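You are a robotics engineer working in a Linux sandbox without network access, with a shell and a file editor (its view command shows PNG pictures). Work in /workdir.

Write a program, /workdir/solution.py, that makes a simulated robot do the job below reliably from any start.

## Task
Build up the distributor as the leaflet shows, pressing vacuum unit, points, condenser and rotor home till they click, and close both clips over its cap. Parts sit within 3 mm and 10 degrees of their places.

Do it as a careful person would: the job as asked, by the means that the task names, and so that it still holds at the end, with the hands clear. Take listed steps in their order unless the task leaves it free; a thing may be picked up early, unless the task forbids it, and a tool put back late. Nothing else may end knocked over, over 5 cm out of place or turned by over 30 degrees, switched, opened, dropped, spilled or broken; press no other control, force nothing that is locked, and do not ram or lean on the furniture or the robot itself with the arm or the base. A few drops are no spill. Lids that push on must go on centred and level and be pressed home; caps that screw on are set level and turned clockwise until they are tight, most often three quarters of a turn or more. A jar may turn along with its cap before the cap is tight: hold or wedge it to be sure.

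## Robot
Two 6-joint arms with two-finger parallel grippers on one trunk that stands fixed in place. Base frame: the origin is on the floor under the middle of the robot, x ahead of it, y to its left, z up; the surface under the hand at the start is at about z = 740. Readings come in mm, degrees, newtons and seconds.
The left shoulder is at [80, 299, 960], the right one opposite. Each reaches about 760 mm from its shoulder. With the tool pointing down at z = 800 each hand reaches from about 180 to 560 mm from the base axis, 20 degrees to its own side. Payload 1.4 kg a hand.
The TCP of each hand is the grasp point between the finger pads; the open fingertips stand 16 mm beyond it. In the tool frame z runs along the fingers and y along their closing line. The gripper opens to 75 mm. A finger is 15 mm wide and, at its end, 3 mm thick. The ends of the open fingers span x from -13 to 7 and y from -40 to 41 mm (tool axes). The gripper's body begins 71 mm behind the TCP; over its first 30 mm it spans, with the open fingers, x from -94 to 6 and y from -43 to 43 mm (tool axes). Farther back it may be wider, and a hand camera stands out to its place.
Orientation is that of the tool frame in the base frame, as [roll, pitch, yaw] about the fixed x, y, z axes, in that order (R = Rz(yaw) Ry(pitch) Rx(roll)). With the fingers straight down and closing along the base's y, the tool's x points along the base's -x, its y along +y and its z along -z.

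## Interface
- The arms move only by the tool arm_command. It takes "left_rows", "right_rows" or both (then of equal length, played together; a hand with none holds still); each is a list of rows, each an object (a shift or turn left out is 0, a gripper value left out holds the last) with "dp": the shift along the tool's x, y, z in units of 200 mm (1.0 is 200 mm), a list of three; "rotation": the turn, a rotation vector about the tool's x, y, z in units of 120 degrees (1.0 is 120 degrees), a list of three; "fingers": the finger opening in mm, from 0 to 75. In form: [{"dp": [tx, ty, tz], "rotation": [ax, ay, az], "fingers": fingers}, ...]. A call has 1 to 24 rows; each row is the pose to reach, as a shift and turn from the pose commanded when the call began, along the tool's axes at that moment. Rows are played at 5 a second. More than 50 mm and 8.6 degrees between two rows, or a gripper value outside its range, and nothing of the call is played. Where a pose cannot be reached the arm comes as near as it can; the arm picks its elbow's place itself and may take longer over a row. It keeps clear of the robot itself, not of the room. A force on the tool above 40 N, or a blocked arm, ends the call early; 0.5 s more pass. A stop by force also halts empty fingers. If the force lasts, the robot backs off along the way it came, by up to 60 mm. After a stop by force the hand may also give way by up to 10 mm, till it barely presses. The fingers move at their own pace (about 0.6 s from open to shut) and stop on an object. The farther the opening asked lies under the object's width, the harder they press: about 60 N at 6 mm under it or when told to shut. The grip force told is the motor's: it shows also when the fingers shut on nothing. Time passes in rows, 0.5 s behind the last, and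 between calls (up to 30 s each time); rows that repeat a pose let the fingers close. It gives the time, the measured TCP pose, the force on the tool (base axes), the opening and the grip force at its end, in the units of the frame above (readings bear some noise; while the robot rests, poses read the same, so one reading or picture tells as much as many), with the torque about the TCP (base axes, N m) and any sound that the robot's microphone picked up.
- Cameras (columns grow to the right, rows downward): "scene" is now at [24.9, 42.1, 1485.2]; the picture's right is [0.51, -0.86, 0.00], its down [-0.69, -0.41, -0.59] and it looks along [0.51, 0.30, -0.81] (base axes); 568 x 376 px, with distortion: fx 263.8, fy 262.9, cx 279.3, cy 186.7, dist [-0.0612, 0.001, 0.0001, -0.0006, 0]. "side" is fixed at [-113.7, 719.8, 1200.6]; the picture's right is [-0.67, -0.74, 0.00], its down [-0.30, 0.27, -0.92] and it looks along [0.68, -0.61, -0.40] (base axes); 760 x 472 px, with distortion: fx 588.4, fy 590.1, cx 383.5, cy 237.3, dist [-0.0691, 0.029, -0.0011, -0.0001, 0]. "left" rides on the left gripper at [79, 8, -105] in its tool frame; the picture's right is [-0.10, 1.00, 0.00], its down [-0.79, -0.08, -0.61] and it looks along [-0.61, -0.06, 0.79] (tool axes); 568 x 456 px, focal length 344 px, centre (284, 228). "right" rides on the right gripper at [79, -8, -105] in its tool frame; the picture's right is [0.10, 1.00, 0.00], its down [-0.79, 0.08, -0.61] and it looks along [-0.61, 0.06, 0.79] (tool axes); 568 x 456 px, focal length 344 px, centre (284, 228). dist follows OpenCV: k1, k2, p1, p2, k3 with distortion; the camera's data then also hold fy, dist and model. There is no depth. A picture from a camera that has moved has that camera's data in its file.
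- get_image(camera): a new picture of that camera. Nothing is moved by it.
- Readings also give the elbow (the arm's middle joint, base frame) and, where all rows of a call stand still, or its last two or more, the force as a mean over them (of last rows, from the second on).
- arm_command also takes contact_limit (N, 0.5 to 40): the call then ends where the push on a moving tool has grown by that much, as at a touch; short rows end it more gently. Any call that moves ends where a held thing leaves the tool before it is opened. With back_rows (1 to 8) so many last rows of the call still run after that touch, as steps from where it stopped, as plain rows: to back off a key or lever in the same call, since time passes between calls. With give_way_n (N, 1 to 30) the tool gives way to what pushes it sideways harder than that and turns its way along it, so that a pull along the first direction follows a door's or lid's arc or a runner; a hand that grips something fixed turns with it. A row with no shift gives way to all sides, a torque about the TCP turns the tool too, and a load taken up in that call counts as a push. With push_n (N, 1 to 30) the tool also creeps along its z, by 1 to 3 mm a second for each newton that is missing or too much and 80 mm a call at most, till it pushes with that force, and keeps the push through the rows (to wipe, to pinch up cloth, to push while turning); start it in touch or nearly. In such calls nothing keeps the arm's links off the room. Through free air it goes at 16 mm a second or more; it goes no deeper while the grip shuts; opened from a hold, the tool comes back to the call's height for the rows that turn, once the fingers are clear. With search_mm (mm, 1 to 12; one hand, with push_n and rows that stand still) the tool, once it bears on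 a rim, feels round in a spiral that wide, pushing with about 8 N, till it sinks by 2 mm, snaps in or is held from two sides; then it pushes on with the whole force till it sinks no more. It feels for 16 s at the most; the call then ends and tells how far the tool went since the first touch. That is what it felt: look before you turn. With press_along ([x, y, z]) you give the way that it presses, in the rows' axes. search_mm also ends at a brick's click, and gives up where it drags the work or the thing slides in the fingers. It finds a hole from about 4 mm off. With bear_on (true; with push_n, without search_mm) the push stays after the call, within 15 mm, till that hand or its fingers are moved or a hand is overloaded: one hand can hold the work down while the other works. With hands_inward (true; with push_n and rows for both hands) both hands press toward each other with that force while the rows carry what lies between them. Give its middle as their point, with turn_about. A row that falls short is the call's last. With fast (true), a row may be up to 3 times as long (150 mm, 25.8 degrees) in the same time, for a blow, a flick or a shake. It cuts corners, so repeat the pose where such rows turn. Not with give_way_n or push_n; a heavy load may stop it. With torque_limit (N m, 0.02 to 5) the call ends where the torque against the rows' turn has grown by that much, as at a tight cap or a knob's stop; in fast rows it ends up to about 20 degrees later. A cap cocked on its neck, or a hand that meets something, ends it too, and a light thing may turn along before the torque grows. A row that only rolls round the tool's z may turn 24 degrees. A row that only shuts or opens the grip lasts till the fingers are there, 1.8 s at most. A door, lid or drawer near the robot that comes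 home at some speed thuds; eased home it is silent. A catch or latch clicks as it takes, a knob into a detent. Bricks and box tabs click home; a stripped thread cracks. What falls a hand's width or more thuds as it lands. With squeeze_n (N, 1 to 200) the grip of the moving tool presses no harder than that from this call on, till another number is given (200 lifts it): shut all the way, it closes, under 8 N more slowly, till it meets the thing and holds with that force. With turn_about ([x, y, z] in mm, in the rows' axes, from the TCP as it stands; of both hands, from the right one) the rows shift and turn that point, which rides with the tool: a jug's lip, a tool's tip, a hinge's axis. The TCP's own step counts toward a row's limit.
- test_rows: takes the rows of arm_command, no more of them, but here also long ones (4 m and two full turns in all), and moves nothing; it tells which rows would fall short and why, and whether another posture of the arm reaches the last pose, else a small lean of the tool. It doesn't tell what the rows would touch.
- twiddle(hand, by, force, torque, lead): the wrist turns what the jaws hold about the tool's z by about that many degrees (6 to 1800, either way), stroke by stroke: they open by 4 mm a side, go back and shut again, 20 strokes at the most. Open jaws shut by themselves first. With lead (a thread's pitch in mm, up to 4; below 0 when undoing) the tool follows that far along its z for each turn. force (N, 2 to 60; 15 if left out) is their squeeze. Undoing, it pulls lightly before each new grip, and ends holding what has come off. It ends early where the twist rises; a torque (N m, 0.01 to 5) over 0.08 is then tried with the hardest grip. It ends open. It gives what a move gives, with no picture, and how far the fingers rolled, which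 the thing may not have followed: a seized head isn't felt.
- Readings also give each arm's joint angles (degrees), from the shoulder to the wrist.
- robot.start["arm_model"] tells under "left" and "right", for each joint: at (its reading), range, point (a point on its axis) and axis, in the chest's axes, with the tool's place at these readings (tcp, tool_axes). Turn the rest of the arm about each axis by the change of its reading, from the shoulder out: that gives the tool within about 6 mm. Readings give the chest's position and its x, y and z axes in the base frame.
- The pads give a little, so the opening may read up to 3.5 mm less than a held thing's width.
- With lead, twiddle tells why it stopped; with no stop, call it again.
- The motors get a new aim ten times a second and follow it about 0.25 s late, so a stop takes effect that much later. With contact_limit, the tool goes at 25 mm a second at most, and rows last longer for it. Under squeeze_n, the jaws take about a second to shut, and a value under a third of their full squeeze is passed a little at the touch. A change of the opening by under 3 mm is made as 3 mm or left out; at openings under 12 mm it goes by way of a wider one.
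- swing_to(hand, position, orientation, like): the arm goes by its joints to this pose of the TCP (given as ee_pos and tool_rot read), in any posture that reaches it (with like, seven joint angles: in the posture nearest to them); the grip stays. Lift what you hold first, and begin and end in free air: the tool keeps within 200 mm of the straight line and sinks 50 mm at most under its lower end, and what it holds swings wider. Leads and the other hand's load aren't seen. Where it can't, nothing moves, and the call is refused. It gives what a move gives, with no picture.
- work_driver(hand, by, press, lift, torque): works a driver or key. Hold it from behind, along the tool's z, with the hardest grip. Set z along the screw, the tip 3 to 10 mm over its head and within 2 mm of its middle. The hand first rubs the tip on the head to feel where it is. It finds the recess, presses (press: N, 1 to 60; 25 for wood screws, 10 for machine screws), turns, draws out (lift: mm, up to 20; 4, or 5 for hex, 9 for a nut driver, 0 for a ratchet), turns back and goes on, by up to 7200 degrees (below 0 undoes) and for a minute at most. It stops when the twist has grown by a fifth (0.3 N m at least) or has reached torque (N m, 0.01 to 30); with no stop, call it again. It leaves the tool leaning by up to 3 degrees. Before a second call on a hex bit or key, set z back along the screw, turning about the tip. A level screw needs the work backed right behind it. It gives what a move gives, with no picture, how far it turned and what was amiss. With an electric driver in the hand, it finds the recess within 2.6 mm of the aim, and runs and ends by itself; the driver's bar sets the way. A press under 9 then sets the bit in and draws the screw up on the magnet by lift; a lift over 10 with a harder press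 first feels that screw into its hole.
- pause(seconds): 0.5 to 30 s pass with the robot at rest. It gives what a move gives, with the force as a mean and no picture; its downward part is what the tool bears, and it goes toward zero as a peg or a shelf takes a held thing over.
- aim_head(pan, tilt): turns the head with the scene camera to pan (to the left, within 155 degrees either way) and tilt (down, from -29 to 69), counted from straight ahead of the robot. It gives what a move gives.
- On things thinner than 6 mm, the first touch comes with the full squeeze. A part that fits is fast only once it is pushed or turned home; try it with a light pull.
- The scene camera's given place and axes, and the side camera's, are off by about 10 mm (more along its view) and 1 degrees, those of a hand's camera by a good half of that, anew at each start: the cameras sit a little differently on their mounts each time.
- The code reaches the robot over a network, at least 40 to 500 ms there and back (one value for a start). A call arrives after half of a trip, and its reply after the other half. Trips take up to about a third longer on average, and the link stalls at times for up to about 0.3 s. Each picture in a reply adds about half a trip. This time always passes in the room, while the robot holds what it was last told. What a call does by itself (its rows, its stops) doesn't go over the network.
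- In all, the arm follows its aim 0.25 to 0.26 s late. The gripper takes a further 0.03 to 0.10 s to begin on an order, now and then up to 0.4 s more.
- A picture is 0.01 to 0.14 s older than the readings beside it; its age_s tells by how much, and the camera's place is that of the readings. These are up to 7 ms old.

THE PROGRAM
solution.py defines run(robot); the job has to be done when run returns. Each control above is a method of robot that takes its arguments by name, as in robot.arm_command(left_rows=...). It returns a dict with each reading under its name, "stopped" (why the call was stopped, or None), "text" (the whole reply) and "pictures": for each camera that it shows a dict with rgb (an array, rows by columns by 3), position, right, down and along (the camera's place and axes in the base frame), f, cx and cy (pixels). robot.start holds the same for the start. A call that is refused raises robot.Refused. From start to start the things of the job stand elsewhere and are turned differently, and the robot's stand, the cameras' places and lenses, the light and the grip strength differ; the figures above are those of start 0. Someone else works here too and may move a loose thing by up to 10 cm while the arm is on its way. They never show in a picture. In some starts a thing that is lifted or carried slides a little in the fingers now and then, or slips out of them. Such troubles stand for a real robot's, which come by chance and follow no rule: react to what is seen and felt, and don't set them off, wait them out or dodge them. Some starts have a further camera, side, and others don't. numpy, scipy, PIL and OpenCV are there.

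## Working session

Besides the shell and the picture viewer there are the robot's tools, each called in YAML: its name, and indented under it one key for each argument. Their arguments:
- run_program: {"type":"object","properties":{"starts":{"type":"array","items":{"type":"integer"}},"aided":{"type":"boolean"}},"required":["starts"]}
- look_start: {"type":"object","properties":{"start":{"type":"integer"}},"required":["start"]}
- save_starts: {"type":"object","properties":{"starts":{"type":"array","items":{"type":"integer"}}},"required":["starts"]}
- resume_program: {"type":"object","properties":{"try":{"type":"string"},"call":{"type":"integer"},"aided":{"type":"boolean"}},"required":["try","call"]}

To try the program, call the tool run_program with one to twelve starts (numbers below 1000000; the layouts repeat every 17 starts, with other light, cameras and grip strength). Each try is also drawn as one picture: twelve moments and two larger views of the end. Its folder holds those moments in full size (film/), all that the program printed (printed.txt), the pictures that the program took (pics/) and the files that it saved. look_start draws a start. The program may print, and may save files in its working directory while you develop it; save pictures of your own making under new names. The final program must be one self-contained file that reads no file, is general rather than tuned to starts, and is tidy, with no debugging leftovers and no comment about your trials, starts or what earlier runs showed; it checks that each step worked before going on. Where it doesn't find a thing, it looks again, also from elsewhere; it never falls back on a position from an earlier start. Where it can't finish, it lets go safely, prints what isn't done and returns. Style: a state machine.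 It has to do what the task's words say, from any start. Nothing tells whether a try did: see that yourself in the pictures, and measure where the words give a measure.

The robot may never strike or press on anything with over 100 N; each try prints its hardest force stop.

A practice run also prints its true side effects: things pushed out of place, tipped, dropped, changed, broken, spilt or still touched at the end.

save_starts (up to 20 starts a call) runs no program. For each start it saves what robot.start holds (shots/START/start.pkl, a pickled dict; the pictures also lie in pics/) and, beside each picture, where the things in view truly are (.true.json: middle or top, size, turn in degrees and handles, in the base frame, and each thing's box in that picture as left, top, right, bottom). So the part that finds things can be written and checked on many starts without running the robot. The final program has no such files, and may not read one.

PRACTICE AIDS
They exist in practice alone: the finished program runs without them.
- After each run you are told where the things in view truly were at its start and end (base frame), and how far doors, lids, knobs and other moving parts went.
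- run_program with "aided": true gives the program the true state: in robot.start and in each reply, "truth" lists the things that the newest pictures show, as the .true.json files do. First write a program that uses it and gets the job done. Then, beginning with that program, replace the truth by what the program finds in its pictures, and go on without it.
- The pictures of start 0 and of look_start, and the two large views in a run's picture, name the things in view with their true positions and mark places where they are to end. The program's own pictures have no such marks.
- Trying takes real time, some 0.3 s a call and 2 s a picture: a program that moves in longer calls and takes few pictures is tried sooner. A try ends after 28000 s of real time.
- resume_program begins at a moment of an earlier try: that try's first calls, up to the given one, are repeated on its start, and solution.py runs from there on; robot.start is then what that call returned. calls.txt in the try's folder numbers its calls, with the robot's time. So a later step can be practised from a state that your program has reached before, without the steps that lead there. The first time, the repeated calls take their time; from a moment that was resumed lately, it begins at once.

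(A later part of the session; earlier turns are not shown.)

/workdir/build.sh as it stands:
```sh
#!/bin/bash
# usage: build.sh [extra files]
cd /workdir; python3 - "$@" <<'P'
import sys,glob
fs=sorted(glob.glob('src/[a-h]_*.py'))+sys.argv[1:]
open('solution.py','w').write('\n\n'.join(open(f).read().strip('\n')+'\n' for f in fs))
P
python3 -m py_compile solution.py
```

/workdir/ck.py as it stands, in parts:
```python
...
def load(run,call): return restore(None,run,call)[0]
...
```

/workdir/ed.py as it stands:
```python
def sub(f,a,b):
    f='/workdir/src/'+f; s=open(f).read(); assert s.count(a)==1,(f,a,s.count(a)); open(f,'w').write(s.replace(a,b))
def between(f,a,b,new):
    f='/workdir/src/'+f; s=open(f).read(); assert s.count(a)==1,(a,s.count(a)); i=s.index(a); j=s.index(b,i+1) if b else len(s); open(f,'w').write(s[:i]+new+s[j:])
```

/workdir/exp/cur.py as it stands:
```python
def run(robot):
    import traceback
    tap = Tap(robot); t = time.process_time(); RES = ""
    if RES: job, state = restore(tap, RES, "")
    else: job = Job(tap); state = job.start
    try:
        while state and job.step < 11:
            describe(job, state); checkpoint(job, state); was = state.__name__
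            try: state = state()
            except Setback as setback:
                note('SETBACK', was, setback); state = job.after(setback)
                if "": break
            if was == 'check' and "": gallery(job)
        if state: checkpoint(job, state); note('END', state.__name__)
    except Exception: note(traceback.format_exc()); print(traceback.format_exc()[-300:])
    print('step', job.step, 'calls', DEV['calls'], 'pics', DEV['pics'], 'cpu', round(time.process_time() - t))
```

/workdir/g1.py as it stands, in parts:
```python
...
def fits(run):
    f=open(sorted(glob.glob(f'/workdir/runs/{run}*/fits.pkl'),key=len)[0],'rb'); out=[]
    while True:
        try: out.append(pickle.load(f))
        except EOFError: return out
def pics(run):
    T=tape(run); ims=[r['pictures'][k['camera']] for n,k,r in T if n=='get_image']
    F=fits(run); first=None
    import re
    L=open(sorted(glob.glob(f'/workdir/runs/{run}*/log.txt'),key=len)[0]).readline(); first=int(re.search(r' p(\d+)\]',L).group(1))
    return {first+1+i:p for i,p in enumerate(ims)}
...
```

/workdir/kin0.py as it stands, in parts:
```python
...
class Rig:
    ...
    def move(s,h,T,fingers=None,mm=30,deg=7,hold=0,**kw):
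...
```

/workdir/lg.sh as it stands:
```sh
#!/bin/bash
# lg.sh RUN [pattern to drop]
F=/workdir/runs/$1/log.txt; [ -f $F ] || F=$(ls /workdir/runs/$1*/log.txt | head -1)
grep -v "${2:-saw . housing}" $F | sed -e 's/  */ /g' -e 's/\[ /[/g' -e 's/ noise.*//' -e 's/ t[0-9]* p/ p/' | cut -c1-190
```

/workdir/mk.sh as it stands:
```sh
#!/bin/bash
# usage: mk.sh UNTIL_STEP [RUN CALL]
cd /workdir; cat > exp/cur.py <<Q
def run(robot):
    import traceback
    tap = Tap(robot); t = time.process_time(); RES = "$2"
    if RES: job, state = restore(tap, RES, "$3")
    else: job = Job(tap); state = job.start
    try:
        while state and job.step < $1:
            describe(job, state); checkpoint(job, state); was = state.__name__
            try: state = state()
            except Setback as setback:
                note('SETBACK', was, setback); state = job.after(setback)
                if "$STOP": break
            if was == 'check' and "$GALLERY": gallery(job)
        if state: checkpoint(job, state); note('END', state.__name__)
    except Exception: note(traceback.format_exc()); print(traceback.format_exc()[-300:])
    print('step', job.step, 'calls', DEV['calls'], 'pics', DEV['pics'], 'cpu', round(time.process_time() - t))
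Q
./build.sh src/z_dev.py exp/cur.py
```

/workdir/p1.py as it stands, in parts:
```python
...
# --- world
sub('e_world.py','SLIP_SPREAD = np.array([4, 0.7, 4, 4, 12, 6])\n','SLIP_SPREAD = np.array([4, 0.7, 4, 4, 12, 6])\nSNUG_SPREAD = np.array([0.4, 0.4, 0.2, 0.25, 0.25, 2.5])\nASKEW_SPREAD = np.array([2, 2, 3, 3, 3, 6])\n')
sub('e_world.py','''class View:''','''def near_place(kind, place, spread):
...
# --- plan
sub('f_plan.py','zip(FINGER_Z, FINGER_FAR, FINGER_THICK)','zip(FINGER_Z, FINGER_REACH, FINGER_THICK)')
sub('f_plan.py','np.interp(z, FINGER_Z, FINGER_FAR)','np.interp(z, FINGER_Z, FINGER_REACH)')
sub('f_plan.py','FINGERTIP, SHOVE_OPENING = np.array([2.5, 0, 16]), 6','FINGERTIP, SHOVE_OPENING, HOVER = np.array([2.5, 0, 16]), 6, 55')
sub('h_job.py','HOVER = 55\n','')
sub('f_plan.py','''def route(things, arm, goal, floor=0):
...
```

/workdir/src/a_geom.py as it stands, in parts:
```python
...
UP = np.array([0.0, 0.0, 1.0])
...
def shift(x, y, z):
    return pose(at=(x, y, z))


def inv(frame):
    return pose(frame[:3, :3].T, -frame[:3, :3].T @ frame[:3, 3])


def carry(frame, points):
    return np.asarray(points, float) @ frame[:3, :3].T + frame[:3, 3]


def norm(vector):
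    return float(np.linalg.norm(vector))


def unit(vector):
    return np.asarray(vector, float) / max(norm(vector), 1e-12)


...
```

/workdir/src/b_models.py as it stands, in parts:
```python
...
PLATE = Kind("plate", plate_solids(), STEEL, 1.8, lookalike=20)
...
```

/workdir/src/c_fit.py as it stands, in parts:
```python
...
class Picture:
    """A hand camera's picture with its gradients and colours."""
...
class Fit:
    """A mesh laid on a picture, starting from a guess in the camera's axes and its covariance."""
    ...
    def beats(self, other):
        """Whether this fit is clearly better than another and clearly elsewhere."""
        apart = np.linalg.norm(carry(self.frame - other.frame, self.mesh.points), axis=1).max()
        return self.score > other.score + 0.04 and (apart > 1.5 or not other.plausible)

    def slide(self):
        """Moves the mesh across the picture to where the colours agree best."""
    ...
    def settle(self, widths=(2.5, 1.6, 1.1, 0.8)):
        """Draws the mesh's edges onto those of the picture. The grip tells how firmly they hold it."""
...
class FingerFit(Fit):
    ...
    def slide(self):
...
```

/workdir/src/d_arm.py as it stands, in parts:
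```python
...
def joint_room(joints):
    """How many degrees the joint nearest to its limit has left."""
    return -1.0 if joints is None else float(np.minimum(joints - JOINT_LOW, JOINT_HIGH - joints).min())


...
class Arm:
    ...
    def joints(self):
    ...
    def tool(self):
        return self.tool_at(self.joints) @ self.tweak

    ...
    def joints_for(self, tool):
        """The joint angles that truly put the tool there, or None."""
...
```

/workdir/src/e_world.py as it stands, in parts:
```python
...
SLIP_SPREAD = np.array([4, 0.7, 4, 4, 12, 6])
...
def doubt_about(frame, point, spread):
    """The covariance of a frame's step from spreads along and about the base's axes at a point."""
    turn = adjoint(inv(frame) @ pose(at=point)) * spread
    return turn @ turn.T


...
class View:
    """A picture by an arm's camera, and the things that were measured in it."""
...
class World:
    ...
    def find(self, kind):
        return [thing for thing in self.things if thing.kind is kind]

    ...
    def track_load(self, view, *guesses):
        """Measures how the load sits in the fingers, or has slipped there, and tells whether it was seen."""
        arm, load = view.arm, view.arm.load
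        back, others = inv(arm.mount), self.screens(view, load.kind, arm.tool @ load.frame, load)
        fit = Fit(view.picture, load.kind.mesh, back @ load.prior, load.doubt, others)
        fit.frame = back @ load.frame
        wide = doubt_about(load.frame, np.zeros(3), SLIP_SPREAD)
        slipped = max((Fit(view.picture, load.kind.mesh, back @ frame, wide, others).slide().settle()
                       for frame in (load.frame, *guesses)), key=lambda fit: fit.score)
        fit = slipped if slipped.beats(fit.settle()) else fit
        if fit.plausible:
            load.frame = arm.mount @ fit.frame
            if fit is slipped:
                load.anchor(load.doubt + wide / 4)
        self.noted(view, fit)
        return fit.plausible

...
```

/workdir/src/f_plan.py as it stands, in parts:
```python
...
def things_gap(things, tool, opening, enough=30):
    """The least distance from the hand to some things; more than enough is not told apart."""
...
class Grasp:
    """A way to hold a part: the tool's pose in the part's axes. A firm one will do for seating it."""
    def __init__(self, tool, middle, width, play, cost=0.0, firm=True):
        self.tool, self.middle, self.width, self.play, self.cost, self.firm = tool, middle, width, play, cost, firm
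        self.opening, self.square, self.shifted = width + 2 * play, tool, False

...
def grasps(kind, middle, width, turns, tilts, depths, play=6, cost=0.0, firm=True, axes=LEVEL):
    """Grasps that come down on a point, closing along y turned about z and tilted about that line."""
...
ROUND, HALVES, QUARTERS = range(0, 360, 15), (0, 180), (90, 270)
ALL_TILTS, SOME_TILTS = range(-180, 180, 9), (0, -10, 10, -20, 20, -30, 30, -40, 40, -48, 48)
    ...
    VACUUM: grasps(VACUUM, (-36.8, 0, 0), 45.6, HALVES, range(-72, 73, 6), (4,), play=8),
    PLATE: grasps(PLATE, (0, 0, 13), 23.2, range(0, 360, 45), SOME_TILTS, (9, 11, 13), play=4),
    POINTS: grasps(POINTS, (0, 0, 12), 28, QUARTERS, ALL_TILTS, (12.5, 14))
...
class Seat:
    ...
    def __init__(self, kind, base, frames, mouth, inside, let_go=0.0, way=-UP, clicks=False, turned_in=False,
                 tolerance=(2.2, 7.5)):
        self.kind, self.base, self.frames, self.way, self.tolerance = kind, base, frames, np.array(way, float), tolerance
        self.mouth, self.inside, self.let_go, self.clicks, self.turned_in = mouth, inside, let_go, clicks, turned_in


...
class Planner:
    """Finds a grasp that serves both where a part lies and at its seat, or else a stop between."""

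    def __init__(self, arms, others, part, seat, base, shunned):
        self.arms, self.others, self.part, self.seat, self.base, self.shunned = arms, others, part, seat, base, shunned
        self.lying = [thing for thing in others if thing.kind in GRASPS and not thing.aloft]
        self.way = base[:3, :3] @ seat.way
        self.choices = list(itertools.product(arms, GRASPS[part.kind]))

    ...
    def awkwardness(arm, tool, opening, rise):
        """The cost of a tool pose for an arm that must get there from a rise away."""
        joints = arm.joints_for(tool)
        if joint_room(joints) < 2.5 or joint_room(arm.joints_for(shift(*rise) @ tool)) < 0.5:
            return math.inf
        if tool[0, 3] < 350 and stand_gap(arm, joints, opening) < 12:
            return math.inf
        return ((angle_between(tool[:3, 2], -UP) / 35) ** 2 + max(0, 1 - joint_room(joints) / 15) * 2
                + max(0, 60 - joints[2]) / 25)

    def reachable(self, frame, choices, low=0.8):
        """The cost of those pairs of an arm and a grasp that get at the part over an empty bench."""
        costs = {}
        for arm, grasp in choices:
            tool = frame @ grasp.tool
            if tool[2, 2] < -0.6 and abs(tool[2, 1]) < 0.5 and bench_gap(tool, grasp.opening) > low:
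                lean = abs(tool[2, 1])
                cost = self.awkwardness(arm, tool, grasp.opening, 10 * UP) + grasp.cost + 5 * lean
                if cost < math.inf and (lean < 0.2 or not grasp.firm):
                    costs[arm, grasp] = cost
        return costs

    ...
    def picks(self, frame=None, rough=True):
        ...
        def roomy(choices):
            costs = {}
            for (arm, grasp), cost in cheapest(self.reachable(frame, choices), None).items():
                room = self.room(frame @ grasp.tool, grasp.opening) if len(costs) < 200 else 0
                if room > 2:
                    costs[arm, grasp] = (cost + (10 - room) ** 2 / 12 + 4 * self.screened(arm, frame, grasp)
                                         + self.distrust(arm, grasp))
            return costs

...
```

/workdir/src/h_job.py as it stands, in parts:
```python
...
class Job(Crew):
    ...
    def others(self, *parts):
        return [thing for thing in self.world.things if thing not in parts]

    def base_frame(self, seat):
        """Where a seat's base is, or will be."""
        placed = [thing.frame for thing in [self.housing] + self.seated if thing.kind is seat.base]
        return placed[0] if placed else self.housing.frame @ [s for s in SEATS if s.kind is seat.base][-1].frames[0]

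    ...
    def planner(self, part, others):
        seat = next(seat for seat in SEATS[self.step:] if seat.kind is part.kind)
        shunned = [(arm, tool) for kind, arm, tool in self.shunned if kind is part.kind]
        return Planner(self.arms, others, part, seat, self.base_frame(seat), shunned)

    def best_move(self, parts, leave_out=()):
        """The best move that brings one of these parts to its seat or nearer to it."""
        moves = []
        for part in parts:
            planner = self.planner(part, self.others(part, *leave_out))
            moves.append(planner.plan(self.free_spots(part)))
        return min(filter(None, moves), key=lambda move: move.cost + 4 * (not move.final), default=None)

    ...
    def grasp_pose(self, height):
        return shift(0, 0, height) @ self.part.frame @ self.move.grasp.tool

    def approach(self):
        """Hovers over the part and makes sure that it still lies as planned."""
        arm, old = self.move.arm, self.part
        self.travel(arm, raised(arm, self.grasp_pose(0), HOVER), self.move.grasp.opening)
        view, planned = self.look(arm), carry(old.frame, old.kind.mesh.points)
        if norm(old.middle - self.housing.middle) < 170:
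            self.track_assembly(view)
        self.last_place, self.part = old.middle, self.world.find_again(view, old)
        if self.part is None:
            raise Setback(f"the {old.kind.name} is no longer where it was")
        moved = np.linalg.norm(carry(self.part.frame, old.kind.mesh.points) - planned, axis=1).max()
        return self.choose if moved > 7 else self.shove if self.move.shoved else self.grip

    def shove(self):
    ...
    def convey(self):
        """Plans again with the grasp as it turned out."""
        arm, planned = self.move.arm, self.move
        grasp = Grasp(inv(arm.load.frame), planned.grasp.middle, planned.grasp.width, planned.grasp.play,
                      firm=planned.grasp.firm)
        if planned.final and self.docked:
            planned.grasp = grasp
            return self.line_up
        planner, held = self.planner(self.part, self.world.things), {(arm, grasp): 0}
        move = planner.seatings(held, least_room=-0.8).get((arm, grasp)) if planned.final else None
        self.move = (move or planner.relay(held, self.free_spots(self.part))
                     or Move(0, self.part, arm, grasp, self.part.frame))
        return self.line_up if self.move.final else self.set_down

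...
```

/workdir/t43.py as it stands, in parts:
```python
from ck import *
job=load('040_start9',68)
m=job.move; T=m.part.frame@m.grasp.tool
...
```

```bash
cd /workdir && python3 - <<'E'
from ed import *
sub('f_plan.py','''    PLATE: grasps(PLATE, (0, 0, 13), 23.2, range(0, 360, 45), SOME_TILTS, (9, 11, 13), play=4),''',
'''    PLATE: grasps(PLATE, (0, 0, 13), 23.2, ROUND[::3], SOME_TILTS, (9, 11, 13), play=4)
    + grasps(PLATE, (0, 0, 13), 23.2, [*ROUND[1::3], *ROUND[2::3]], SOME_TILTS, (11, 13), play=4, cost=1, firm=False),''')
sub('f_plan.py','''    def __init__(self, arms, others, part, seat, base, shunned):
        self.arms, self.others, self.part, self.seat, self.base, self.shunned = arms, others, part, seat, base, shunned
''','''    def __init__(self, arms, others, part, seat, base, shunned, least_room):
        self.arms, self.others, self.part, self.seat, self.base = arms, others, part, seat, base
        self.shunned, self.least_room = shunned, least_room
''')
sub('f_plan.py','''                if room > 2:
''','''                if room > self.least_room:
''')
sub('f_plan.py','''                + max(0, 60 - joints[2]) / 25)''','''                + max(0, 60 - joints[2]) / 25 + max(0, 34 - joints[2]) / 3)''')
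sub('h_job.py','''        return Planner(self.arms, others, part, seat, self.base_frame(seat), shunned)''',
'''        return Planner(self.arms, others, part, seat, self.base_frame(seat), shunned, np.interp(self.tries, (4, 10), (2, 0.2)))''')
sub('h_job.py','''        return self.choose if moved > 7 else self.shove if self.move.shoved else self.grip
''','''        if moved > 7 or min(joint_room(arm.joints_for(self.grasp_pose(height))) for height in (0, 18)) < 1:
            return self.choose
        return self.shove if self.move.shoved else self.grip
''')
sub('f_plan.py','''self.awkwardness(arm, tool, grasp.opening, 10 * UP) + grasp.cost''','''self.awkwardness(arm, tool, grasp.opening, 20 * UP) + grasp.cost''')
sub('f_plan.py','''joint_room(arm.joints_for(shift(*rise) @ tool)) < 0.5:''','''joint_room(arm.joints_for(shift(*rise) @ tool)) < 1.5:''')
between('e_world.py','''        fit = Fit(view.picture, load.kind.mesh, back @ load.prior''','''        if fit.plausible:
            load.frame''','''        fit = Fit(view.picture, load.kind.mesh, back @ load.prior, load.doubt, others)
        fit.frame = back @ load.frame
        wide, down = doubt_about(load.frame, np.zeros(3), SLIP_SPREAD), unit(-arm.tool[2, :3] * [1, 0, 1])
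        if fit.settle().score < 0.75:
            guesses += tuple(shift(*(way * down)) @ load.frame for way in (7, 14, 21) if way < load.kind.mesh.radius / 2)
        slipped = max((Fit(view.picture, load.kind.mesh, back @ frame, wide, others).slide().settle()
                       for frame in (load.frame, *guesses)), key=lambda fit: fit.score)
        fit = slipped if slipped.beats(fit) else fit
''')
sub('h_job.py','''        grasp = Grasp(inv(arm.load.frame), planned.grasp.middle, planned.grasp.width, planned.grasp.play,
                      firm=planned.grasp.firm)
''','''        slid = norm(carry(arm.load.frame - inv(planned.grasp.tool), planned.grasp.middle))
        grasp = Grasp(inv(arm.load.frame), planned.grasp.middle, planned.grasp.width, planned.grasp.play,
                      firm=planned.grasp.firm and slid < 7)
''')
E
cat > t44.py <<'E'
from g1 import *
job=load('040_start11',382); P=pics('040_start11'); F=[d for d in fits('040_start11') if d['pic']==86 and d['label']=='held'][0]
j2=load('040_start11',393); arm=j2.move.arm
v=View(arm,Picture(P[86])); print(j2.world.track_load(v)); print(carry(arm.load.frame,(0,0,89)))
for call in (63,69):
  for dx,dy in ((0,0),(3,0),(0,3),(-3,0),(0,-3),(4,4)):
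    job=load('040_start9',call); t=job.world.find(PLATE)[0]; t.frame=shift(dx,dy,0)@t.frame
    for tries in (1,7,11):
        job.tries=tries; m=job.best_move([t])
        if m: break
    if m: T=t.frame@m.grasp.tool; print(call,dx,dy,tries,m.arm.name,round(m.cost,1),m.arm.joints_for(T).round(),round(things_gap(job.others(t),T,m.grasp.opening),1),T[2,1].round(2))
    else: print(call,dx,dy,None)
E
python3 t44.py
```

```text
[393 t0 p86]   held cap 0.49 0.76 0.75 vs prior [0. 0. 0. 0. 0. 0.] open 16.9
True
[10.5  -0.11 16.18]
63 0 0 1 right 19.0 [29. 77. 42. 12. 71.  4.] 2.0 0.24
63 3 0 1 left 23.9 [ 29.  79.  32.  44. 105. -44.] 3.9 0.47
63 0 3 1 right 19.0 [29. 78. 41. 13. 71.  4.] 2.1 0.24
63 -3 0 1 left 20.3 [ 31.  80.  30.  48. 107. -55.] 5.0 0.47
63 0 -3 1 left 23.8 [ 30.  78.  33.  44. 105. -44.] 3.9 0.47
63 4 4 1 right 18.2 [29. 80. 36. 15. 71.  4.] 2.9 0.24
69 0 0 1 right 17.8 [29. 80. 36. 16. 70.  3.] 2.9 0.24
69 3 0 1 right 17.9 [28. 81. 34. 17. 70.  3.] 3.6 0.24
69 0 3 1 right 17.7 [29. 80. 36. 16. 71.  3.] 3.5 0.24
69 -3 0 1 right 18.0 [29. 79. 39. 14. 71.  3.] 2.5 0.24
69 0 -3 1 left 28.0 [ 29.  80.  28.  46. 105. -43.] 3.6 0.47
69 4 4 1 right 19.1 [29. 83. 31. 18. 71.  3.] 4.6 0.24
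```

```bash
cd /workdir && cat > st.sh <<'E'
#!/bin/bash
# st.sh RUN... : one line per pick
for r in "$@"; do for d in /workdir/runs/${r}*; do echo "== $(basename $d)"; grep -h "STATE\|SETBACK\|TEXT\|Trace" $d/log.txt | awk '{c=$1; sub(/\[/,"",c); $1=$2=$3=""; $0=$0; if ($1=="STATE" && $2=="approach") { n=($3=="vacuum")?1:0; printf "\n%s %s %s %s:", c, $3,substr($(4+n),1,1),$(6+n)} else if ($1=="TEXT") { if ($2!="None") printf "STOP "; if ($0 ~ /snap|click/) printf "* "; if ($0 ~ /pop/) printf "POP "; if ($0 ~ /thud/) printf "THUD ";} else if ($1=="SETBACK") {$1=$2=""; printf "<%s:%s> ", c, $0} else if ($2 !~ /^(grip|convey|choose|release|check|line_up|recover)$/) printf "%s ", $2}'; echo; done; done
E
chmod +x st.sh; ./st.sh 040_start11; ./mk.sh 11
```

```text
== 040_start11
start 
27 vacuum l 25/24:insert press STOP * 
64 plate l 0/0:insert bed_in 
98 points l 27/-39:set_down 
119 points l 0/0:insert press * 
151 condenser l 0/0:insert press * 
182 shaft l 26/-8:
186 shaft l 25/-5:set_down 
206 shaft l -45/20:insert bed_in 
239 shaft l 9/10:insert bed_in 
268 weight l 10/10:insert bed_in 
301 weight l 20/20:insert bed_in 
331 rotor l 0/0:insert press * orient 
379 cap r 20/20:<393:  the cap is not seen in the fingers> set_down orient 
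402 cap l 0/0:insert bed_in close_clip * close_clip * finish 
```

run_program:
  starts: [26,22,24,25,30,31,32,33]
  aided: true

```text
start 26: the program ran to its end; ended at 1225 s after 572 calls; force stops 0; side effects: none; picture: runs/041_start26/film.png
truly, at the start (base frame, mm): breaker plate middle [618.0, 75.0, 749.0], turned -171.0 degrees; distributor shaft middle [496.0, 262.0, 787.0], turned 164.0 degrees; advance weight middle [290.0, 121.0, 744.0], turned -87.0 degrees; advance weight middle [338.0, -113.0, 744.0], turned -5.0 degrees; distributor cap middle [377.0, 27.0, 790.0], turned -80.0 degrees; vacuum unit middle [326.0, 190.0, 763.0], turned -101.0 degrees; breaker points middle [644.0, 190.0, 747.0], turned 119.0 degrees; condenser middle [412.0, 211.0, 748.0], turned 140.0 degrees; rotor middle [511.0, -217.0, 749.0], turned -53.0 degrees; left spring clip middle [513.0, 207.0, 812.0], turned to 75.0 degrees (shut 0.0, open 75.0); right spring clip middle [513.0, 44.0, 812.0], turned to 75.0 degrees (shut 0.0, open 75.0)
truly, at the end (base frame, mm): breaker plate middle [509.0, 125.0, 823.0], turned -90.0 degrees; distributor shaft middle [513.0, 125.0, 821.0], turned -92.0 degrees; advance weight middle [503.0, 139.0, 851.0], turned 87.0 degrees; advance weight middle [524.0, 110.0, 850.0], turned -96.0 degrees; distributor cap middle [512.0, 125.0, 868.0], turned -90.0 degrees; vacuum unit middle [451.0, 125.0, 794.0], turned -90.0 degrees; breaker points middle [513.0, 151.0, 826.0], turned -91.0 degrees; condenser middle [513.0, 99.0, 826.0], turned 89.0 degrees; rotor middle [513.0, 116.0, 867.0], turned -89.0 degrees; brass thrust washer middle [398.0, -485.0, 744.0], turned -90.0 degrees; zinc anode middle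 [398.0, -560.0, 747.0], turned -90.0 degrees; new propeller middle [523.0, -550.0, 757.0], turned -90.0 degrees; left spring clip middle [513.0, 182.0, 832.0], turned to -0.0 degrees (shut 0.0, open 75.0)
truly, parts that move: left spring clip turns from 0 (shut) to 75 (open) degrees: 75 at the start, -0 to 75 on the way, -0 at the end; right spring clip turns from 0 (shut) to 75 (open) degrees: 75 at the start, -0 to 75 on the way, 0 at the end; green gift box inner wall turns from 90 (shut) to 0 (open) degrees: -0 at the start, -0 to -0 on the way, -0 at the end
Setback: the left arm was stopped: stopped in row 5 (left hand): the held thing left the tool; the commanded pose is now the measured one
Setback: the points is not seen in the fingers
The distributor is built up and both clips are closed.
step 10 calls 572 pics 117 cpu 76

start 22: the program ran to its end; ended at 1088 s after 498 calls; force stops 0; side effects: none; picture: runs/041_start22/film.png
truly, at the start (base frame, mm): breaker plate middle [452.0, 23.0, 749.0], turned 99.0 degrees; distributor shaft middle [502.0, 331.0, 762.0], turned 47.0 degrees; advance weight middle [311.0, 51.0, 744.0], turned -68.0 degrees; advance weight middle [465.0, -100.0, 744.0], turned -167.0 degrees; distributor cap middle [611.0, -120.0, 790.0], turned 76.0 degrees; vacuum unit middle [349.0, 314.0, 763.0], turned -86.0 degrees; breaker points middle [419.0, 244.0, 747.0], turned 126.0 degrees; condenser middle [407.0, 453.0, 748.0], turned 147.0 degrees; rotor middle [619.0, 120.0, 749.0], turned -78.0 degrees; right spring clip middle [513.0, 94.0, 812.0], turned to 75.0 degrees (shut 0.0, open 75.0); left spring clip middle [513.0, 256.0, 812.0], turned to 75.0 degrees (shut 0.0, open 75.0)
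truly, at the end (base frame, mm): breaker plate middle [509.0, 175.0, 823.0], turned -89.0 degrees; distributor shaft middle [513.0, 175.0, 821.0], turned -89.0 degrees; advance weight middle [502.0, 188.0, 851.0], turned 89.0 degrees; advance weight middle [525.0, 161.0, 850.0], turned -92.0 degrees; distributor cap middle [513.0, 175.0, 868.0], turned 90.0 degrees; vacuum unit middle [451.0, 175.0, 794.0], turned -90.0 degrees; breaker points middle [512.0, 201.0, 826.0], turned -89.0 degrees; condenser middle [513.0, 149.0, 826.0], turned -89.0 degrees; rotor middle [513.0, 166.0, 867.0], turned -89.0 degrees; brass thrust washer middle [398.0, -435.0, 744.0], turned -90.0 degrees; zinc anode middle [398.0, -510.0, 747.0], turned -90.0 degrees; new propeller middle [523.0, -500.0, 757.0], turned -90.0 degrees; left spring clip middle [513.0, 231.0, 832.0], turned to -0.0 degrees (shut 0.0, open 75.0); jerky middle [408.0, 730.0, 750.0], turned 0.0 degrees
truly, parts that move: right spring clip turns from 0 (shut) to 75 (open) degrees: 75 at the start, -0 to 75 on the way, -0 at the end; left spring clip turns from 0 (shut) to 75 (open) degrees: 75 at the start, -0 to 75 on the way, -0 at the end
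The distributor is built up and both clips are closed.
step 10 calls 498 pics 106 cpu 69

start 24: the program ran to its end; ended at 1443 s after 569 calls; force stops 0; side effects: none; picture: runs/041_start24/film.png
truly, at the start (base frame, mm): breaker plate middle [379.0, 177.0, 749.0], turned 141.0 degrees; distributor shaft middle [494.0, 19.0, 762.0], turned -162.0 degrees; advance weight middle [317.0, 79.0, 744.0], turned -57.0 degrees; advance weight middle [411.0, -110.0, 744.0], turned 47.0 degrees; distributor cap middle [662.0, -164.0, 790.0], turned -38.0 degrees; vacuum unit middle [399.0, 305.0, 763.0], turned -65.0 degrees; breaker points middle [509.0, 493.0, 747.0], turned -167.0 degrees; condenser middle [595.0, 304.0, 748.0], turned -122.0 degrees; rotor middle [610.0, 96.0, 749.0], turned 40.0 degrees; left spring clip middle [513.0, 257.0, 812.0], turned to 75.0 degrees (shut 0.0, open 75.0); right spring clip middle [513.0, 94.0, 812.0], turned to 75.0 degrees (shut 0.0, open 75.0)
truly, at the end (base frame, mm): breaker plate middle [509.0, 175.0, 823.0], turned -90.0 degrees; distributor shaft middle [513.0, 176.0, 821.0], turned 95.0 degrees; advance weight middle [500.0, 189.0, 850.0], turned 91.0 degrees; advance weight middle [526.0, 163.0, 850.0], turned -88.0 degrees; distributor cap middle [513.0, 176.0, 868.0], turned -91.0 degrees; vacuum unit middle [451.0, 175.0, 794.0], turned -90.0 degrees; breaker points middle [513.0, 201.0, 826.0], turned -91.0 degrees; condenser middle [513.0, 149.0, 826.0], turned 90.0 degrees; rotor middle [513.0, 167.0, 867.0], turned -87.0 degrees; brass thrust washer middle [398.0, -435.0, 744.0], turned -90.0 degrees; zinc anode middle [398.0, -510.0, 747.0], turned -90.0 degrees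; left spring clip middle [513.0, 232.0, 832.0], turned to -0.0 degrees (shut 0.0, open 75.0); new propeller middle [523.0, -500.0, 757.0], turned -90.0 degrees; jerky middle [408.0, 730.0, 750.0], turned 0.0 degrees
truly, parts that move: left spring clip turns from 0 (shut) to 75 (open) degrees: 75 at the start, -0 to 75 on the way, -0 at the end; right spring clip turns from 0 (shut) to 75 (open) degrees: 75 at the start, -0 to 75 on the way, -0 at the end; green gift box inner wall turns from 90 (shut) to 0 (open) degrees: -0 at the start, -0 to -0 on the way, -0 at the end; green gift box wall top turns from 90 (shut) to 0 (open) degrees: -0 at the start, -0 to -0 on the way, -0 at the end
Setback: the left arm was stopped: stopped in row 14 (left hand): the held thing left the tool; the commanded pose is now the measured one
Setback: the left arm was stopped: stopped in row 11 (left hand): the held thing left the tool; the commanded pose is now the measured one
Setback: the left arm was stopped: stopped in row 8 (left hand): the held thing left the tool; the commanded pose is now the measured one
The distributor is built up and both clips are closed.
step 10 calls 569 pics 123 cpu 82

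start 25: the program ran to its end; ended at 1066 s after 485 calls; force stops 0; side effects: none; picture: runs/041_start25/film.png
truly, at the start (base frame, mm): breaker plate middle [483.0, 243.0, 749.0], turned -45.0 degrees; distributor shaft middle [368.0, -78.0, 763.0], turned -125.0 degrees; advance weight middle [525.0, 7.0, 744.0], turned 177.0 degrees; advance weight middle [238.0, -88.0, 744.0], turned -144.0 degrees; distributor cap middle [337.0, -260.0, 790.0], turned -148.0 degrees; vacuum unit middle [283.0, 139.0, 763.0], turned -67.0 degrees; breaker points middle [327.0, 246.0, 747.0], turned -44.0 degrees; condenser middle [426.0, 469.0, 748.0], turned -103.0 degrees; rotor middle [526.0, -152.0, 749.0], turned 150.0 degrees; left spring clip middle [413.0, 157.0, 812.0], turned to 75.0 degrees (shut 0.0, open 75.0); right spring clip middle [413.0, -6.0, 812.0], turned to 75.0 degrees (shut 0.0, open 75.0); distributor leaflet middle [677.0, 75.0, 873.0], turned -90.0 degrees
truly, at the end (base frame, mm): breaker plate middle [409.0, 75.0, 823.0], turned -89.0 degrees; distributor shaft middle [413.0, 75.0, 821.0], turned 90.0 degrees; advance weight middle [425.0, 61.0, 850.0], turned -90.0 degrees; advance weight middle [402.0, 88.0, 851.0], turned 89.0 degrees; distributor cap middle [413.0, 75.0, 868.0], turned -90.0 degrees; vacuum unit middle [351.0, 75.0, 794.0], turned -90.0 degrees; breaker points middle [412.0, 101.0, 826.0], turned -90.0 degrees; condenser middle [413.0, 49.0, 826.0], turned 90.0 degrees; rotor middle [413.0, 66.0, 867.0], turned -90.0 degrees; brass thrust washer middle [298.0, -535.0, 744.0], turned -90.0 degrees; zinc anode middle [298.0, -610.0, 747.0], turned -90.0 degrees; jerky middle [308.0, 630.0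, 750.0], turned 0.0 degrees; new propeller middle [423.0, -600.0, 757.0], turned -90.0 degrees; left spring clip middle [413.0, 132.0, 832.0], turned to -0.0 degrees (shut 0.0, open 75.0); smoked cheese middle [463.0, 630.0, 751.0], turned 0.0 degrees; green gift box inner wall middle [373.0, 744.0, 741.0], turned to -0.0 degrees (shut 90.0, open 0.0)
truly, parts that move: left spring clip turns from 0 (shut) to 75 (open) degrees: 75 at the start, -0 to 75 on the way, -0 at the end; right spring clip turns from 0 (shut) to 75 (open) degrees: 75 at the start, -0 to 75 on the way, 0 at the end; green gift box inner wall turns from 90 (shut) to 0 (open) degrees: -0 at the start, -0 to -0 on the way, -0 at the end; green gift box left front ear turns from 90 (shut) to 0 (open) degrees: -0 at the start, -0 to -0 on the way, -0 at the end; green gift box wall top turns from 90 (shut) to 0 (open) degrees: -0 at the start, -0 to -0 on the way, -0 at the end; green gift box front wall turns from 90 (shut) to 0 (open) degrees: -0 at the start, -0 to -0 on the way, -0 at the end
Setback: the right arm was stopped: out of reach
The distributor is built up and both clips are closed.
step 10 calls 485 pics 105 cpu 83

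start 30: the program ran to its end; ended at 1162 s after 524 calls; force stops 1, the hardest at 40 N; side effects: none; picture: runs/041_start30/film.png
truly, at the start (base frame, mm): breaker plate middle [545.0, 322.0, 749.0], turned 30.0 degrees; distributor shaft middle [407.0, -120.0, 762.0], turned 155.0 degrees; advance weight middle [519.0, -211.0, 744.0], turned -27.0 degrees; advance weight middle [544.0, 154.0, 744.0], turned -102.0 degrees; distributor cap middle [326.0, 33.0, 790.0], turned -175.0 degrees; vacuum unit middle [334.0, 169.0, 763.0], turned -80.0 degrees; breaker points middle [531.0, -4.0, 747.0], turned 124.0 degrees; condenser middle [379.0, 389.0, 748.0], turned 130.0 degrees; rotor middle [445.0, -292.0, 749.0], turned 40.0 degrees; right spring clip middle [463.0, -6.0, 812.0], turned to 75.0 degrees (shut 0.0, open 75.0); jerky middle [358.0, 630.0, 750.0], turned 0.0 degrees; smoked cheese middle [513.0, 630.0, 751.0], turned 0.0 degrees; left spring clip middle [463.0, 156.0, 812.0], turned to 75.0 degrees (shut 0.0, open 75.0); green gift box inner wall middle [423.0, 744.0, 741.0], turned to -0.0 degrees (shut 90.0, open 0.0); green gift box left front ear middle [310.0, 804.0, 741.0], turned to -0.0 degrees (shut 90.0, open 0.0); green gift box wall top middle [423.0, 773.0, 741.0], turned to -0.0 degrees (shut 90.0, open 0.0)
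truly, at the end (base frame, mm): breaker plate middle [459.0, 75.0, 823.0], turned -90.0 degrees; distributor shaft middle [463.0, 75.0, 821.0], turned -88.0 degrees; advance weight middle [475.0, 62.0, 850.0], turned -91.0 degrees; advance weight middle [451.0, 88.0, 851.0], turned 90.0 degrees; distributor cap middle [463.0, 75.0, 868.0], turned 90.0 degrees; vacuum unit middle [401.0, 75.0, 794.0], turned -90.0 degrees; breaker points middle [463.0, 101.0, 826.0], turned -91.0 degrees; condenser middle [463.0, 49.0, 826.0], turned 90.0 degrees; rotor middle [463.0, 66.0, 867.0], turned -89.0 degrees; brass thrust washer middle [348.0, -535.0, 744.0], turned -90.0 degrees; zinc anode middle [348.0, -610.0, 747.0], turned -90.0 degrees; jerky middle [358.0, 630.0, 750.0], turned 0.0 degrees; new propeller middle [473.0, -600.0, 757.0], turned -90.0 degrees; left spring clip middle [463.0, 131.0, 832.0], turned to -0.0 degrees (shut 0.0, open 75.0); smoked cheese middle [513.0, 630.0, 751.0], turned 0.0 degrees
truly, parts that move: right spring clip turns from 0 (shut) to 75 (open) degrees: 75 at the start, -0 to 75 on the way, 0 at the end; left spring clip turns from 0 (shut) to 75 (open) degrees: 75 at the start, -0 to 75 on the way, -0 at the end; green gift box inner wall turns from 90 (shut) to 0 (open) degrees: -0 at the start, -0 to -0 on the way, -0 at the end; green gift box left front ear turns from 90 (shut) to 0 (open) degrees: -0 at the start, -0 to -0 on the way, -0 at the end; green gift box wall top turns from 90 (shut) to 0 (open) degrees: -0 at the start, -0 to -0 on the way, -0 at the end
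The distributor is built up and both clips are closed.
step 10 calls 524 pics 105 cpu 78

start 31: the program ran to its end; ended at 1537 s after 435 calls; force stops 0; side effects: none; picture: runs/041_start31/film.png
truly, at the start (base frame, mm): breaker plate middle [658.0, -102.0, 749.0], turned 12.0 degrees; distributor shaft middle [287.0, -315.0, 762.0], turned 87.0 degrees; advance weight middle [238.0, -456.0, 744.0], turned 16.0 degrees; advance weight middle [336.0, -708.0, 744.0], turned 58.0 degrees; distributor cap middle [356.0, -520.0, 790.0], turned 125.0 degrees; vacuum unit middle [438.0, -144.0, 763.0], turned -126.0 degrees; breaker points middle [416.0, -64.0, 747.0], turned 172.0 degrees; condenser middle [542.0, -173.0, 748.0], turned -67.0 degrees; rotor middle [565.0, -247.0, 749.0], turned -54.0 degrees; right spring clip middle [429.0, -367.0, 812.0], turned to 75.0 degrees (shut 0.0, open 75.0); left spring clip middle [544.0, -252.0, 812.0], turned to 75.0 degrees (shut 0.0, open 75.0); distributor leaflet middle [672.0, -483.0, 873.0], turned -137.0 degrees
truly, at the end (base frame, mm): breaker plate middle [483.0, -307.0, 823.0], turned -133.0 degrees; distributor shaft middle [486.0, -310.0, 821.0], turned -132.0 degrees; advance weight middle [487.0, -293.0, 851.0], turned 50.0 degrees; advance weight middle [486.0, -327.0, 850.0], turned -133.0 degrees; distributor cap middle [357.0, -520.0, 790.0], turned 125.0 degrees; vacuum unit middle [443.0, -266.0, 794.0], turned -135.0 degrees; breaker points middle [504.0, -291.0, 826.0], turned -133.0 degrees; condenser middle [468.0, -329.0, 826.0], turned -132.0 degrees; rotor middle [565.0, -247.0, 749.0], turned -54.0 degrees; right spring clip middle [429.0, -367.0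, 812.0], turned to 75.0 degrees (shut 0.0, open 75.0); left spring clip middle [544.0, -252.0, 812.0], turned to 75.0 degrees (shut 0.0, open 75.0)
truly, parts that move: right spring clip turns from 0 (shut) to 75 (open) degrees: 75 at the start, 75 to 75 on the way, 75 at the end; left spring clip turns from 0 (shut) to 75 (open) degrees: 75 at the start, 75 to 75 on the way, 75 at the end; green gift box inner wall turns from 90 (shut) to 0 (open) degrees: -0 at the start, -0 to -0 on the way, -0 at the end; green gift box wall top turns from 90 (shut) to 0 (open) degrees: -0 at the start, -0 to -0 on the way, -0 at the end
Setback: the points is no longer where it was
Setback: the weight is no longer where it was
Setback: no way was found to seat the rotor
Setback: no way was found to seat the rotor
Setback: no way was found to seat the rotor
Setback: no way was found to seat the rotor
Setback: no way was found to seat the rotor
Setback: no way was found to seat the rotor
Setback: no way was found to seat the rotor
Setback: no way was found to seat the rotor
Not done: rotor, cap, clip, clip
step 8 calls 435 pics 105 cpu 652

start 32: the program ran to its end; ended at 1449 s after 553 calls; force stops 0; side effects: none; picture: runs/041_start32/film.png
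truly, at the start (base frame, mm): breaker plate middle [413.0, 510.0, 749.0], turned 29.0 degrees; distributor shaft middle [399.0, 50.0, 762.0], turned 161.0 degrees; advance weight middle [491.0, -8.0, 744.0], turned 160.0 degrees; advance weight middle [329.0, -85.0, 744.0], turned 110.0 degrees; distributor cap middle [558.0, -204.0, 790.0], turned 17.0 degrees; vacuum unit middle [380.0, 178.0, 763.0], turned -104.0 degrees; breaker points middle [571.0, 234.0, 747.0], turned -50.0 degrees; condenser middle [452.0, 367.0, 748.0], turned -106.0 degrees; rotor middle [571.0, -101.0, 749.0], turned 42.0 degrees; brass thrust washer middle [398.0, -485.0, 744.0], turned -90.0 degrees; zinc anode middle [398.0, -560.0, 747.0], turned -90.0 degrees; jerky middle [408.0, 680.0, 750.0], turned 0.0 degrees; new propeller middle [523.0, -550.0, 757.0], turned -90.0 degrees; left spring clip middle [513.0, 206.0, 812.0], turned to 75.0 degrees (shut 0.0, open 75.0)
truly, at the end (base frame, mm): breaker plate middle [509.0, 125.0, 823.0], turned -89.0 degrees; distributor shaft middle [513.0, 125.0, 821.0], turned 90.0 degrees; advance weight middle [524.0, 111.0, 850.0], turned -92.0 degrees; advance weight middle [502.0, 138.0, 851.0], turned 90.0 degrees; distributor cap middle [512.0, 125.0, 868.0], turned -90.0 degrees; vacuum unit middle [451.0, 125.0, 794.0], turned -90.0 degrees; breaker points middle [513.0, 151.0, 826.0], turned -90.0 degrees; condenser middle [513.0, 99.0, 826.0], turned 90.0 degrees; brass thrust washer middle [398.0, -485.0, 744.0], turned -90.0 degrees; zinc anode middle [398.0, -560.0, 747.0], turned -90.0 degrees; jerky middle [408.0, 680.0, 750.0], turned 0.0 degrees; new propeller middle [523.0, -550.0, 757.0], turned -90.0 degrees;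 left spring clip middle [513.0, 181.0, 832.0], turned to 0.0 degrees (shut 0.0, open 75.0)
truly, parts that move: left spring clip turns from 0 (shut) to 75 (open) degrees: 75 at the start, -0 to 75 on the way, 0 at the end; right spring clip turns from 0 (shut) to 75 (open) degrees: 75 at the start, -0 to 75 on the way, 0 at the end; green gift box inner wall turns from 90 (shut) to 0 (open) degrees: -0 at the start, -0 to -0 on the way, -0 at the end; green gift box wall top turns from 90 (shut) to 0 (open) degrees: -0 at the start, -0 to -0 on the way, -0 at the end
The distributor is built up and both clips are closed.
step 10 calls 553 pics 110 cpu 76

start 33: the program ran to its end; ended at 1152 s after 527 calls; force stops 0; side effects: none; picture: runs/041_start33/film.png
truly, at the start (base frame, mm): breaker plate middle [603.0, 518.0, 749.0], turned 104.0 degrees; distributor shaft middle [463.0, 11.0, 762.0], turned -94.0 degrees; advance weight middle [411.0, 104.0, 744.0], turned -4.0 degrees; advance weight middle [343.0, -40.0, 744.0], turned -26.0 degrees; distributor cap middle [558.0, -148.0, 790.0], turned -157.0 degrees; vacuum unit middle [375.0, 366.0, 763.0], turned -58.0 degrees; breaker points middle [458.0, 544.0, 747.0], turned 74.0 degrees; condenser middle [361.0, 441.0, 748.0], turned 54.0 degrees; rotor middle [331.0, 95.0, 749.0], turned 14.0 degrees; brass thrust washer middle [398.0, -435.0, 744.0], turned -90.0 degrees; zinc anode middle [398.0, -510.0, 747.0], turned -90.0 degrees; left spring clip middle [513.0, 256.0, 812.0], turned to 75.0 degrees (shut 0.0, open 75.0); new propeller middle [523.0, -500.0, 757.0], turned -90.0 degrees; right spring clip middle [513.0, 94.0, 812.0], turned to 75.0 degrees (shut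 0.0, open 75.0)
truly, at the end (base frame, mm): breaker plate middle [509.0, 175.0, 823.0], turned -91.0 degrees; distributor shaft middle [513.0, 175.0, 821.0], turned 96.0 degrees; advance weight middle [501.0, 188.0, 851.0], turned 93.0 degrees; advance weight middle [526.0, 162.0, 850.0], turned -88.0 degrees; distributor cap middle [513.0, 175.0, 868.0], turned -90.0 degrees; vacuum unit middle [451.0, 175.0, 794.0], turned -90.0 degrees; breaker points middle [514.0, 201.0, 826.0], turned -92.0 degrees; condenser middle [513.0, 149.0, 826.0], turned 88.0 degrees; rotor middle [513.0, 166.0, 867.0], turned -88.0 degrees; brass thrust washer middle [398.0, -435.0, 744.0], turned -90.0 degrees; zinc anode middle [398.0, -510.0, 747.0], turned -90.0 degrees; left spring clip middle [513.0, 231.0, 832.0], turned to 0.0 degrees (shut 0.0, open 75.0); new propeller middle [523.0, -500.0, 757.0], turned -90.0 degrees; jerky middle [408.0, 730.0, 750.0], turned 0.0 degrees
truly, parts that move: left spring clip turns from 0 (shut) to 75 (open) degrees: 75 at the start, 0 to 75 on the way, 0 at the end; right spring clip turns from 0 (shut) to 75 (open) degrees: 75 at the start, -0 to 75 on the way, 0 at the end; green gift box inner wall turns from 90 (shut) to 0 (open) degrees: -0 at the start, -0 to -0 on the way, -0 at the end; green gift box wall top turns from 90 (shut) to 0 (open) degrees: -0 at the start, -0 to -0 on the way, -0 at the end
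Setback: the plate is not seen in the fingers
The distributor is built up and both clips are closed.
step 10 calls 527 pics 117 cpu 79
```

```bash
cd /workdir; ./st.sh 041_start31 041_start26 041_start24 041_start32; ./lg.sh 041_start30 | grep -B6 -A4 "TEXT stopped"; ./lg.sh 041_start25 | grep -B6 -A6 "SETBACK"; ./lg.sh 041_start33 | grep -B6 -A12 "SETBACK"
```

```text
== 041_start31
start 
42 vacuum r 25/24:insert press * 
76 plate r 40/40:set_down 
94 plate r 0/0:insert bed_in 
134 points r -18/48:<138:  the points is no longer where it was> seek 
141 points r -18/48:set_down 
161 points r 0/0:
163 points r 0/0:insert press * 
195 condenser r 0/0:insert press * 
226 shaft r -20/-20:
229 shaft r -20/-20:set_down 
245 shaft r 45/-20:insert bed_in 
286 shaft r -1/0:insert bed_in 
318 weight r 10/10:
321 weight r 0/0:set_down 
342 weight r 0/0:insert bed_in 
370 weight r -10/-10:<374:  the weight is no longer where it was> seek 
381 weight r 0/0:insert bed_in <415:  no way was found to seat the rotor> seek <417:  no way was found to seat the rotor> seek <419:  no way was found to seat the rotor> seek <421:  no way was found to seat the rotor> seek <423:  no way was found to seat the rotor> seek <425:  no way was found to seat the rotor> seek <427:  no way was found to seat the rotor> seek <429:  no way was found to seat the rotor> seek give_up 
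== 041_start26
start 
28 vacuum l 25/24:insert press * 
61 plate r 50/50:set_down 
84 plate l 0/0:STOP <99:  the left arm was stopped: stopped in row 5 (left hand): the held thing left the tool; the commanded pose is now the measured one> seek 
105 plate l 10/10:
107 plate l 10/10:insert bed_in 
139 points l 45/45:<150:  the points is not seen in the fingers> set_down 
158 points l 0/0:set_down 
174 points l 27/-39:set_down 
194 points l 0/0:insert press * 
233 condenser l 9/9:insert press * 
268 shaft l -9/-10:insert bed_in 
302 shaft l 20/20:insert bed_in 
334 weight l 0/0:insert bed_in 
364 weight r 0/0:set_down 
388 weight r 0/0:set_down 
407 weight l 20/20:insert bed_in 
440 rotor r 10/10:set_down 
462 rotor l 20/20:
468 rotor l 20/20:insert press * orient 
504 cap l -10/-10:insert bed_in close_clip * close_clip * finish 
== 041_start24
start 
28 vacuum l 25/24:insert press STOP * 
62 plate l 0/0:insert bed_in 
96 points l 9/9:
99 points l 9/9:set_down STOP <113:  the left arm was stopped: stopped in row 14 (left hand): the held thing left the tool; the commanded pose is now the measured one> seek 
119 points l 0/0:set_down 
138 points l 27/-39:set_down STOP THUD <153:  the left arm was stopped: stopped in row 11 (left hand): the held thing left the tool; the commanded pose is now the measured one> seek 
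159 points l 0/0:insert press * 
197 condenser l 20/20:set_down 
219 condenser l 0/0:STOP THUD <231:  the left arm was stopped: stopped in row 8 (left hand): the held thing left the tool; the commanded pose is now the measured one> seek 
236 condenser l -36/30:set_down 
254 condenser l 0/0:insert press * 
284 shaft l 25/-40:insert bed_in 
313 shaft l 9/10:insert bed_in 
342 weight l 10/10:insert bed_in 
372 weight r 20/20:set_down 
392 weight l 20/20:insert bed_in 
425 rotor l 31/31:set_down 
443 rotor l 0/0:
446 rotor l 0/0:insert press * orient 
479 cap r 40/40:set_down orient 
497 cap l -10/-10:insert bed_in close_clip * close_clip * finish 
== 041_start32
start 
30 shaft l 27/25:set_down 
51 vacuum l 22/24:insert press STOP * 
87 plate l 10/10:insert bed_in 
124 points l 9/9:set_down 
145 points l 27/-39:set_down 
164 points l 0/0:insert press * 
199 condenser l 9/9:insert press * 
230 shaft l 25/-40:
233 shaft l 25/-40:insert bed_in 
264 shaft l 10/10:insert bed_in 
291 weight l 0/0:insert bed_in 
321 weight r 0/0:set_down 
343 weight l 20/20:insert bed_in 
378 rotor r 20/20:set_down 
400 rotor l 0/0:insert press * orient 
453 cap r 0/0:set_down orient 
477 cap l -10/-10:insert bed_in close_clip * close_clip * finish 
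[496 p104] glide [-0.7 2.6 -2.2] lag [0.9 -0.3 -1.1 0.8 -1. -0.4]
[497 p104] glide [-0.9 2. -3.1] lag [1.1 0.8 -0.7 0.6 -1.1 -0.2]
[498 p104] glide [-0.7 1.7 -3. ] lag [1.2 0.8 -0.9 0.5 -1.1 -0.3]
[499 p104] glide [-0.3 6.7 -2.9] lag [1.4 -0.6 -0.2 -0.7 -1.3 0.4]
[500 p104] push 8 miss [-1.1 4.4 -3. ] F [-0.4 7.6 0. ] clicks 4
[501 p104] push 14 miss [-1.2 4.4 -3.1] F [-2.5 6.6 0.3] clicks 4
[502 p104] TEXT stopped in row 9 (left hand): the force on the tool passed its limit at 40 N (the readings are from after the stop); the commanded pose is now the measured one click [] []
[502 p104] push 19 miss [-1.2 2.5 -7.6] F [2. 0.5 -0.5] clicks 5
[503 p104] glide [-0.4 -2.6 3.4] lag [-0.5 0.3 -0.1 -0.6 1.4 0.3]
[503 p104] STATE choose 
[503 p104] STATE close_clip 
[26 p10] saw l weight 0.59 0.67 1.00 at [225.11 -88.63 744.3 ] miss [-0.01 -0. -0.47 -0.02 0.07 -0. ]
[26 p10] saw l rotor 0.56 0.71 1.00 at [513.23 -157.7 748.95] miss [0.01 0. -0.27 0. -0.03 -0. ]
[26 p10] saw l shaft 0.50 0.49 1.00 at [356.74 -81.66 762.25] miss [-0.65 -2.2 -0.97 0. 0. 0. ]
[26 p10] saw l block 0.58 0.32 1.00 at [491.74 -79.57 760. ] miss [0.01 0.01 -0.52 0.02 -0.02 -0. ]
[26 p10] saw l points 0.56 0.61 1.00 at [321.35 243.86 747. ] miss [-0. 0.11 0. 0. -0. 0.03]
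[27 p10] TEXT None None [] ["right hand out of reach, approached as far as the arm can: row 18 (row 18: the arm would meet the robot's body; short by 9.0 mm and 1.0 degrees)"]
[27 p10] SETBACK start the right arm was stopped: out of reach
[27 p10] STATE recover 
[27 p10] STATE start 
[52 p19] saw r vacuum unit 0.51 0.70 1.00 at [274.36 138.91 762.72] miss [0. 0. 0.01 -0.24 0. 0. ]
[52 p19] saw r rotor 0.62 0.69 1.00 at [519.27 -152.4 748.95] miss [0.01 0. -0.15 0.01 -0.03 -0. ]
[52 p19] saw r block 0.60 0.24 1.00 at [496.57 -75.62 760.02] miss [0. -0.03 -0.02 -0.08 -0.01 0. ]
[52 p19] saw r points 0.55 0.62 1.00 at [319.8 245.63 747. ] miss [0. 0.14 0. -0.02 0. 0.01]
[110 p30] held plate 0.35 1.00 0.02 vs prior [0. -0. -0. 0. 0. 0.] open 22.5
[110 p30] SIGHT miss [-0.78 -1.44 -24.12] rot [1.2 0.7 -0.5] F [-3.7 0.6 -0.9] truth [([508.0, 175.0, 823.0], -88.0, 0)]
[111 p30] glide [-0. -0.3 -0.9] lag [-0.4 -1. -0.2 0.3 -0.4 -0.1]
[111 p30] STATE bed_in 
[112 p30] wiggle [-0.2 -0.2 -0.9] -> [-8.4 4.2 -12. ] F [-2.2 0.1 -1.5]
[113 p31] held plate 0.00 1.00 0.01 vs prior [-2.93 0.44 23.05 -3.47 -20.96 0.89] open 22.5
[113 p31] SETBACK bed_in the plate is not seen in the fingers
[113 p31] STATE recover 
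[115 p31] glide [0.1 0.3 2.1] lag [0.3 0.5 0.2 -0.3 -0.3 -0.3]
[115 p31] STATE convey 
[115 p31] STATE set_down plate left tilt -1/-1 w23.2 cost 0.2 final False firm False shoved False from [342.14 271.98 749.05] to [346.29 270.43 740.14]
[117 p32] held plate 0.26 0.38 0.85 vs prior [0.55 -0.05 1.94 -7.04 -18.08 -5.19] open 22.5
[118 p32] glide [-0.5 0.1 -0.9] lag [-0.2 0.4 0.2 -0.2 -0.1 -0. ]
[119 p32] glide [0.1 -0.4 1.2] lag [0.1 0.6 0.3 -0.5 0.2 0.1]
[121 p32] glide [-0.2 0.4 0. ] lag [0.3 -0.8 -0.3 0.2 -0.1 0.2]
[121 p32] STATE choose 
[121 p32] STATE approach plate left tilt 0/0 w23.2 cost 0.0 final True firm True shoved False from [342.46 271.56 749. ] to [512.77 177.01 814. ]
[124 p33] saw l plate 0.57 0.69 1.00 at [343.04 273.72 749.07] miss [-0.02 -0.02 0.54 -0.14 0.11 -0. ]
[124 p33] STATE grip 
```

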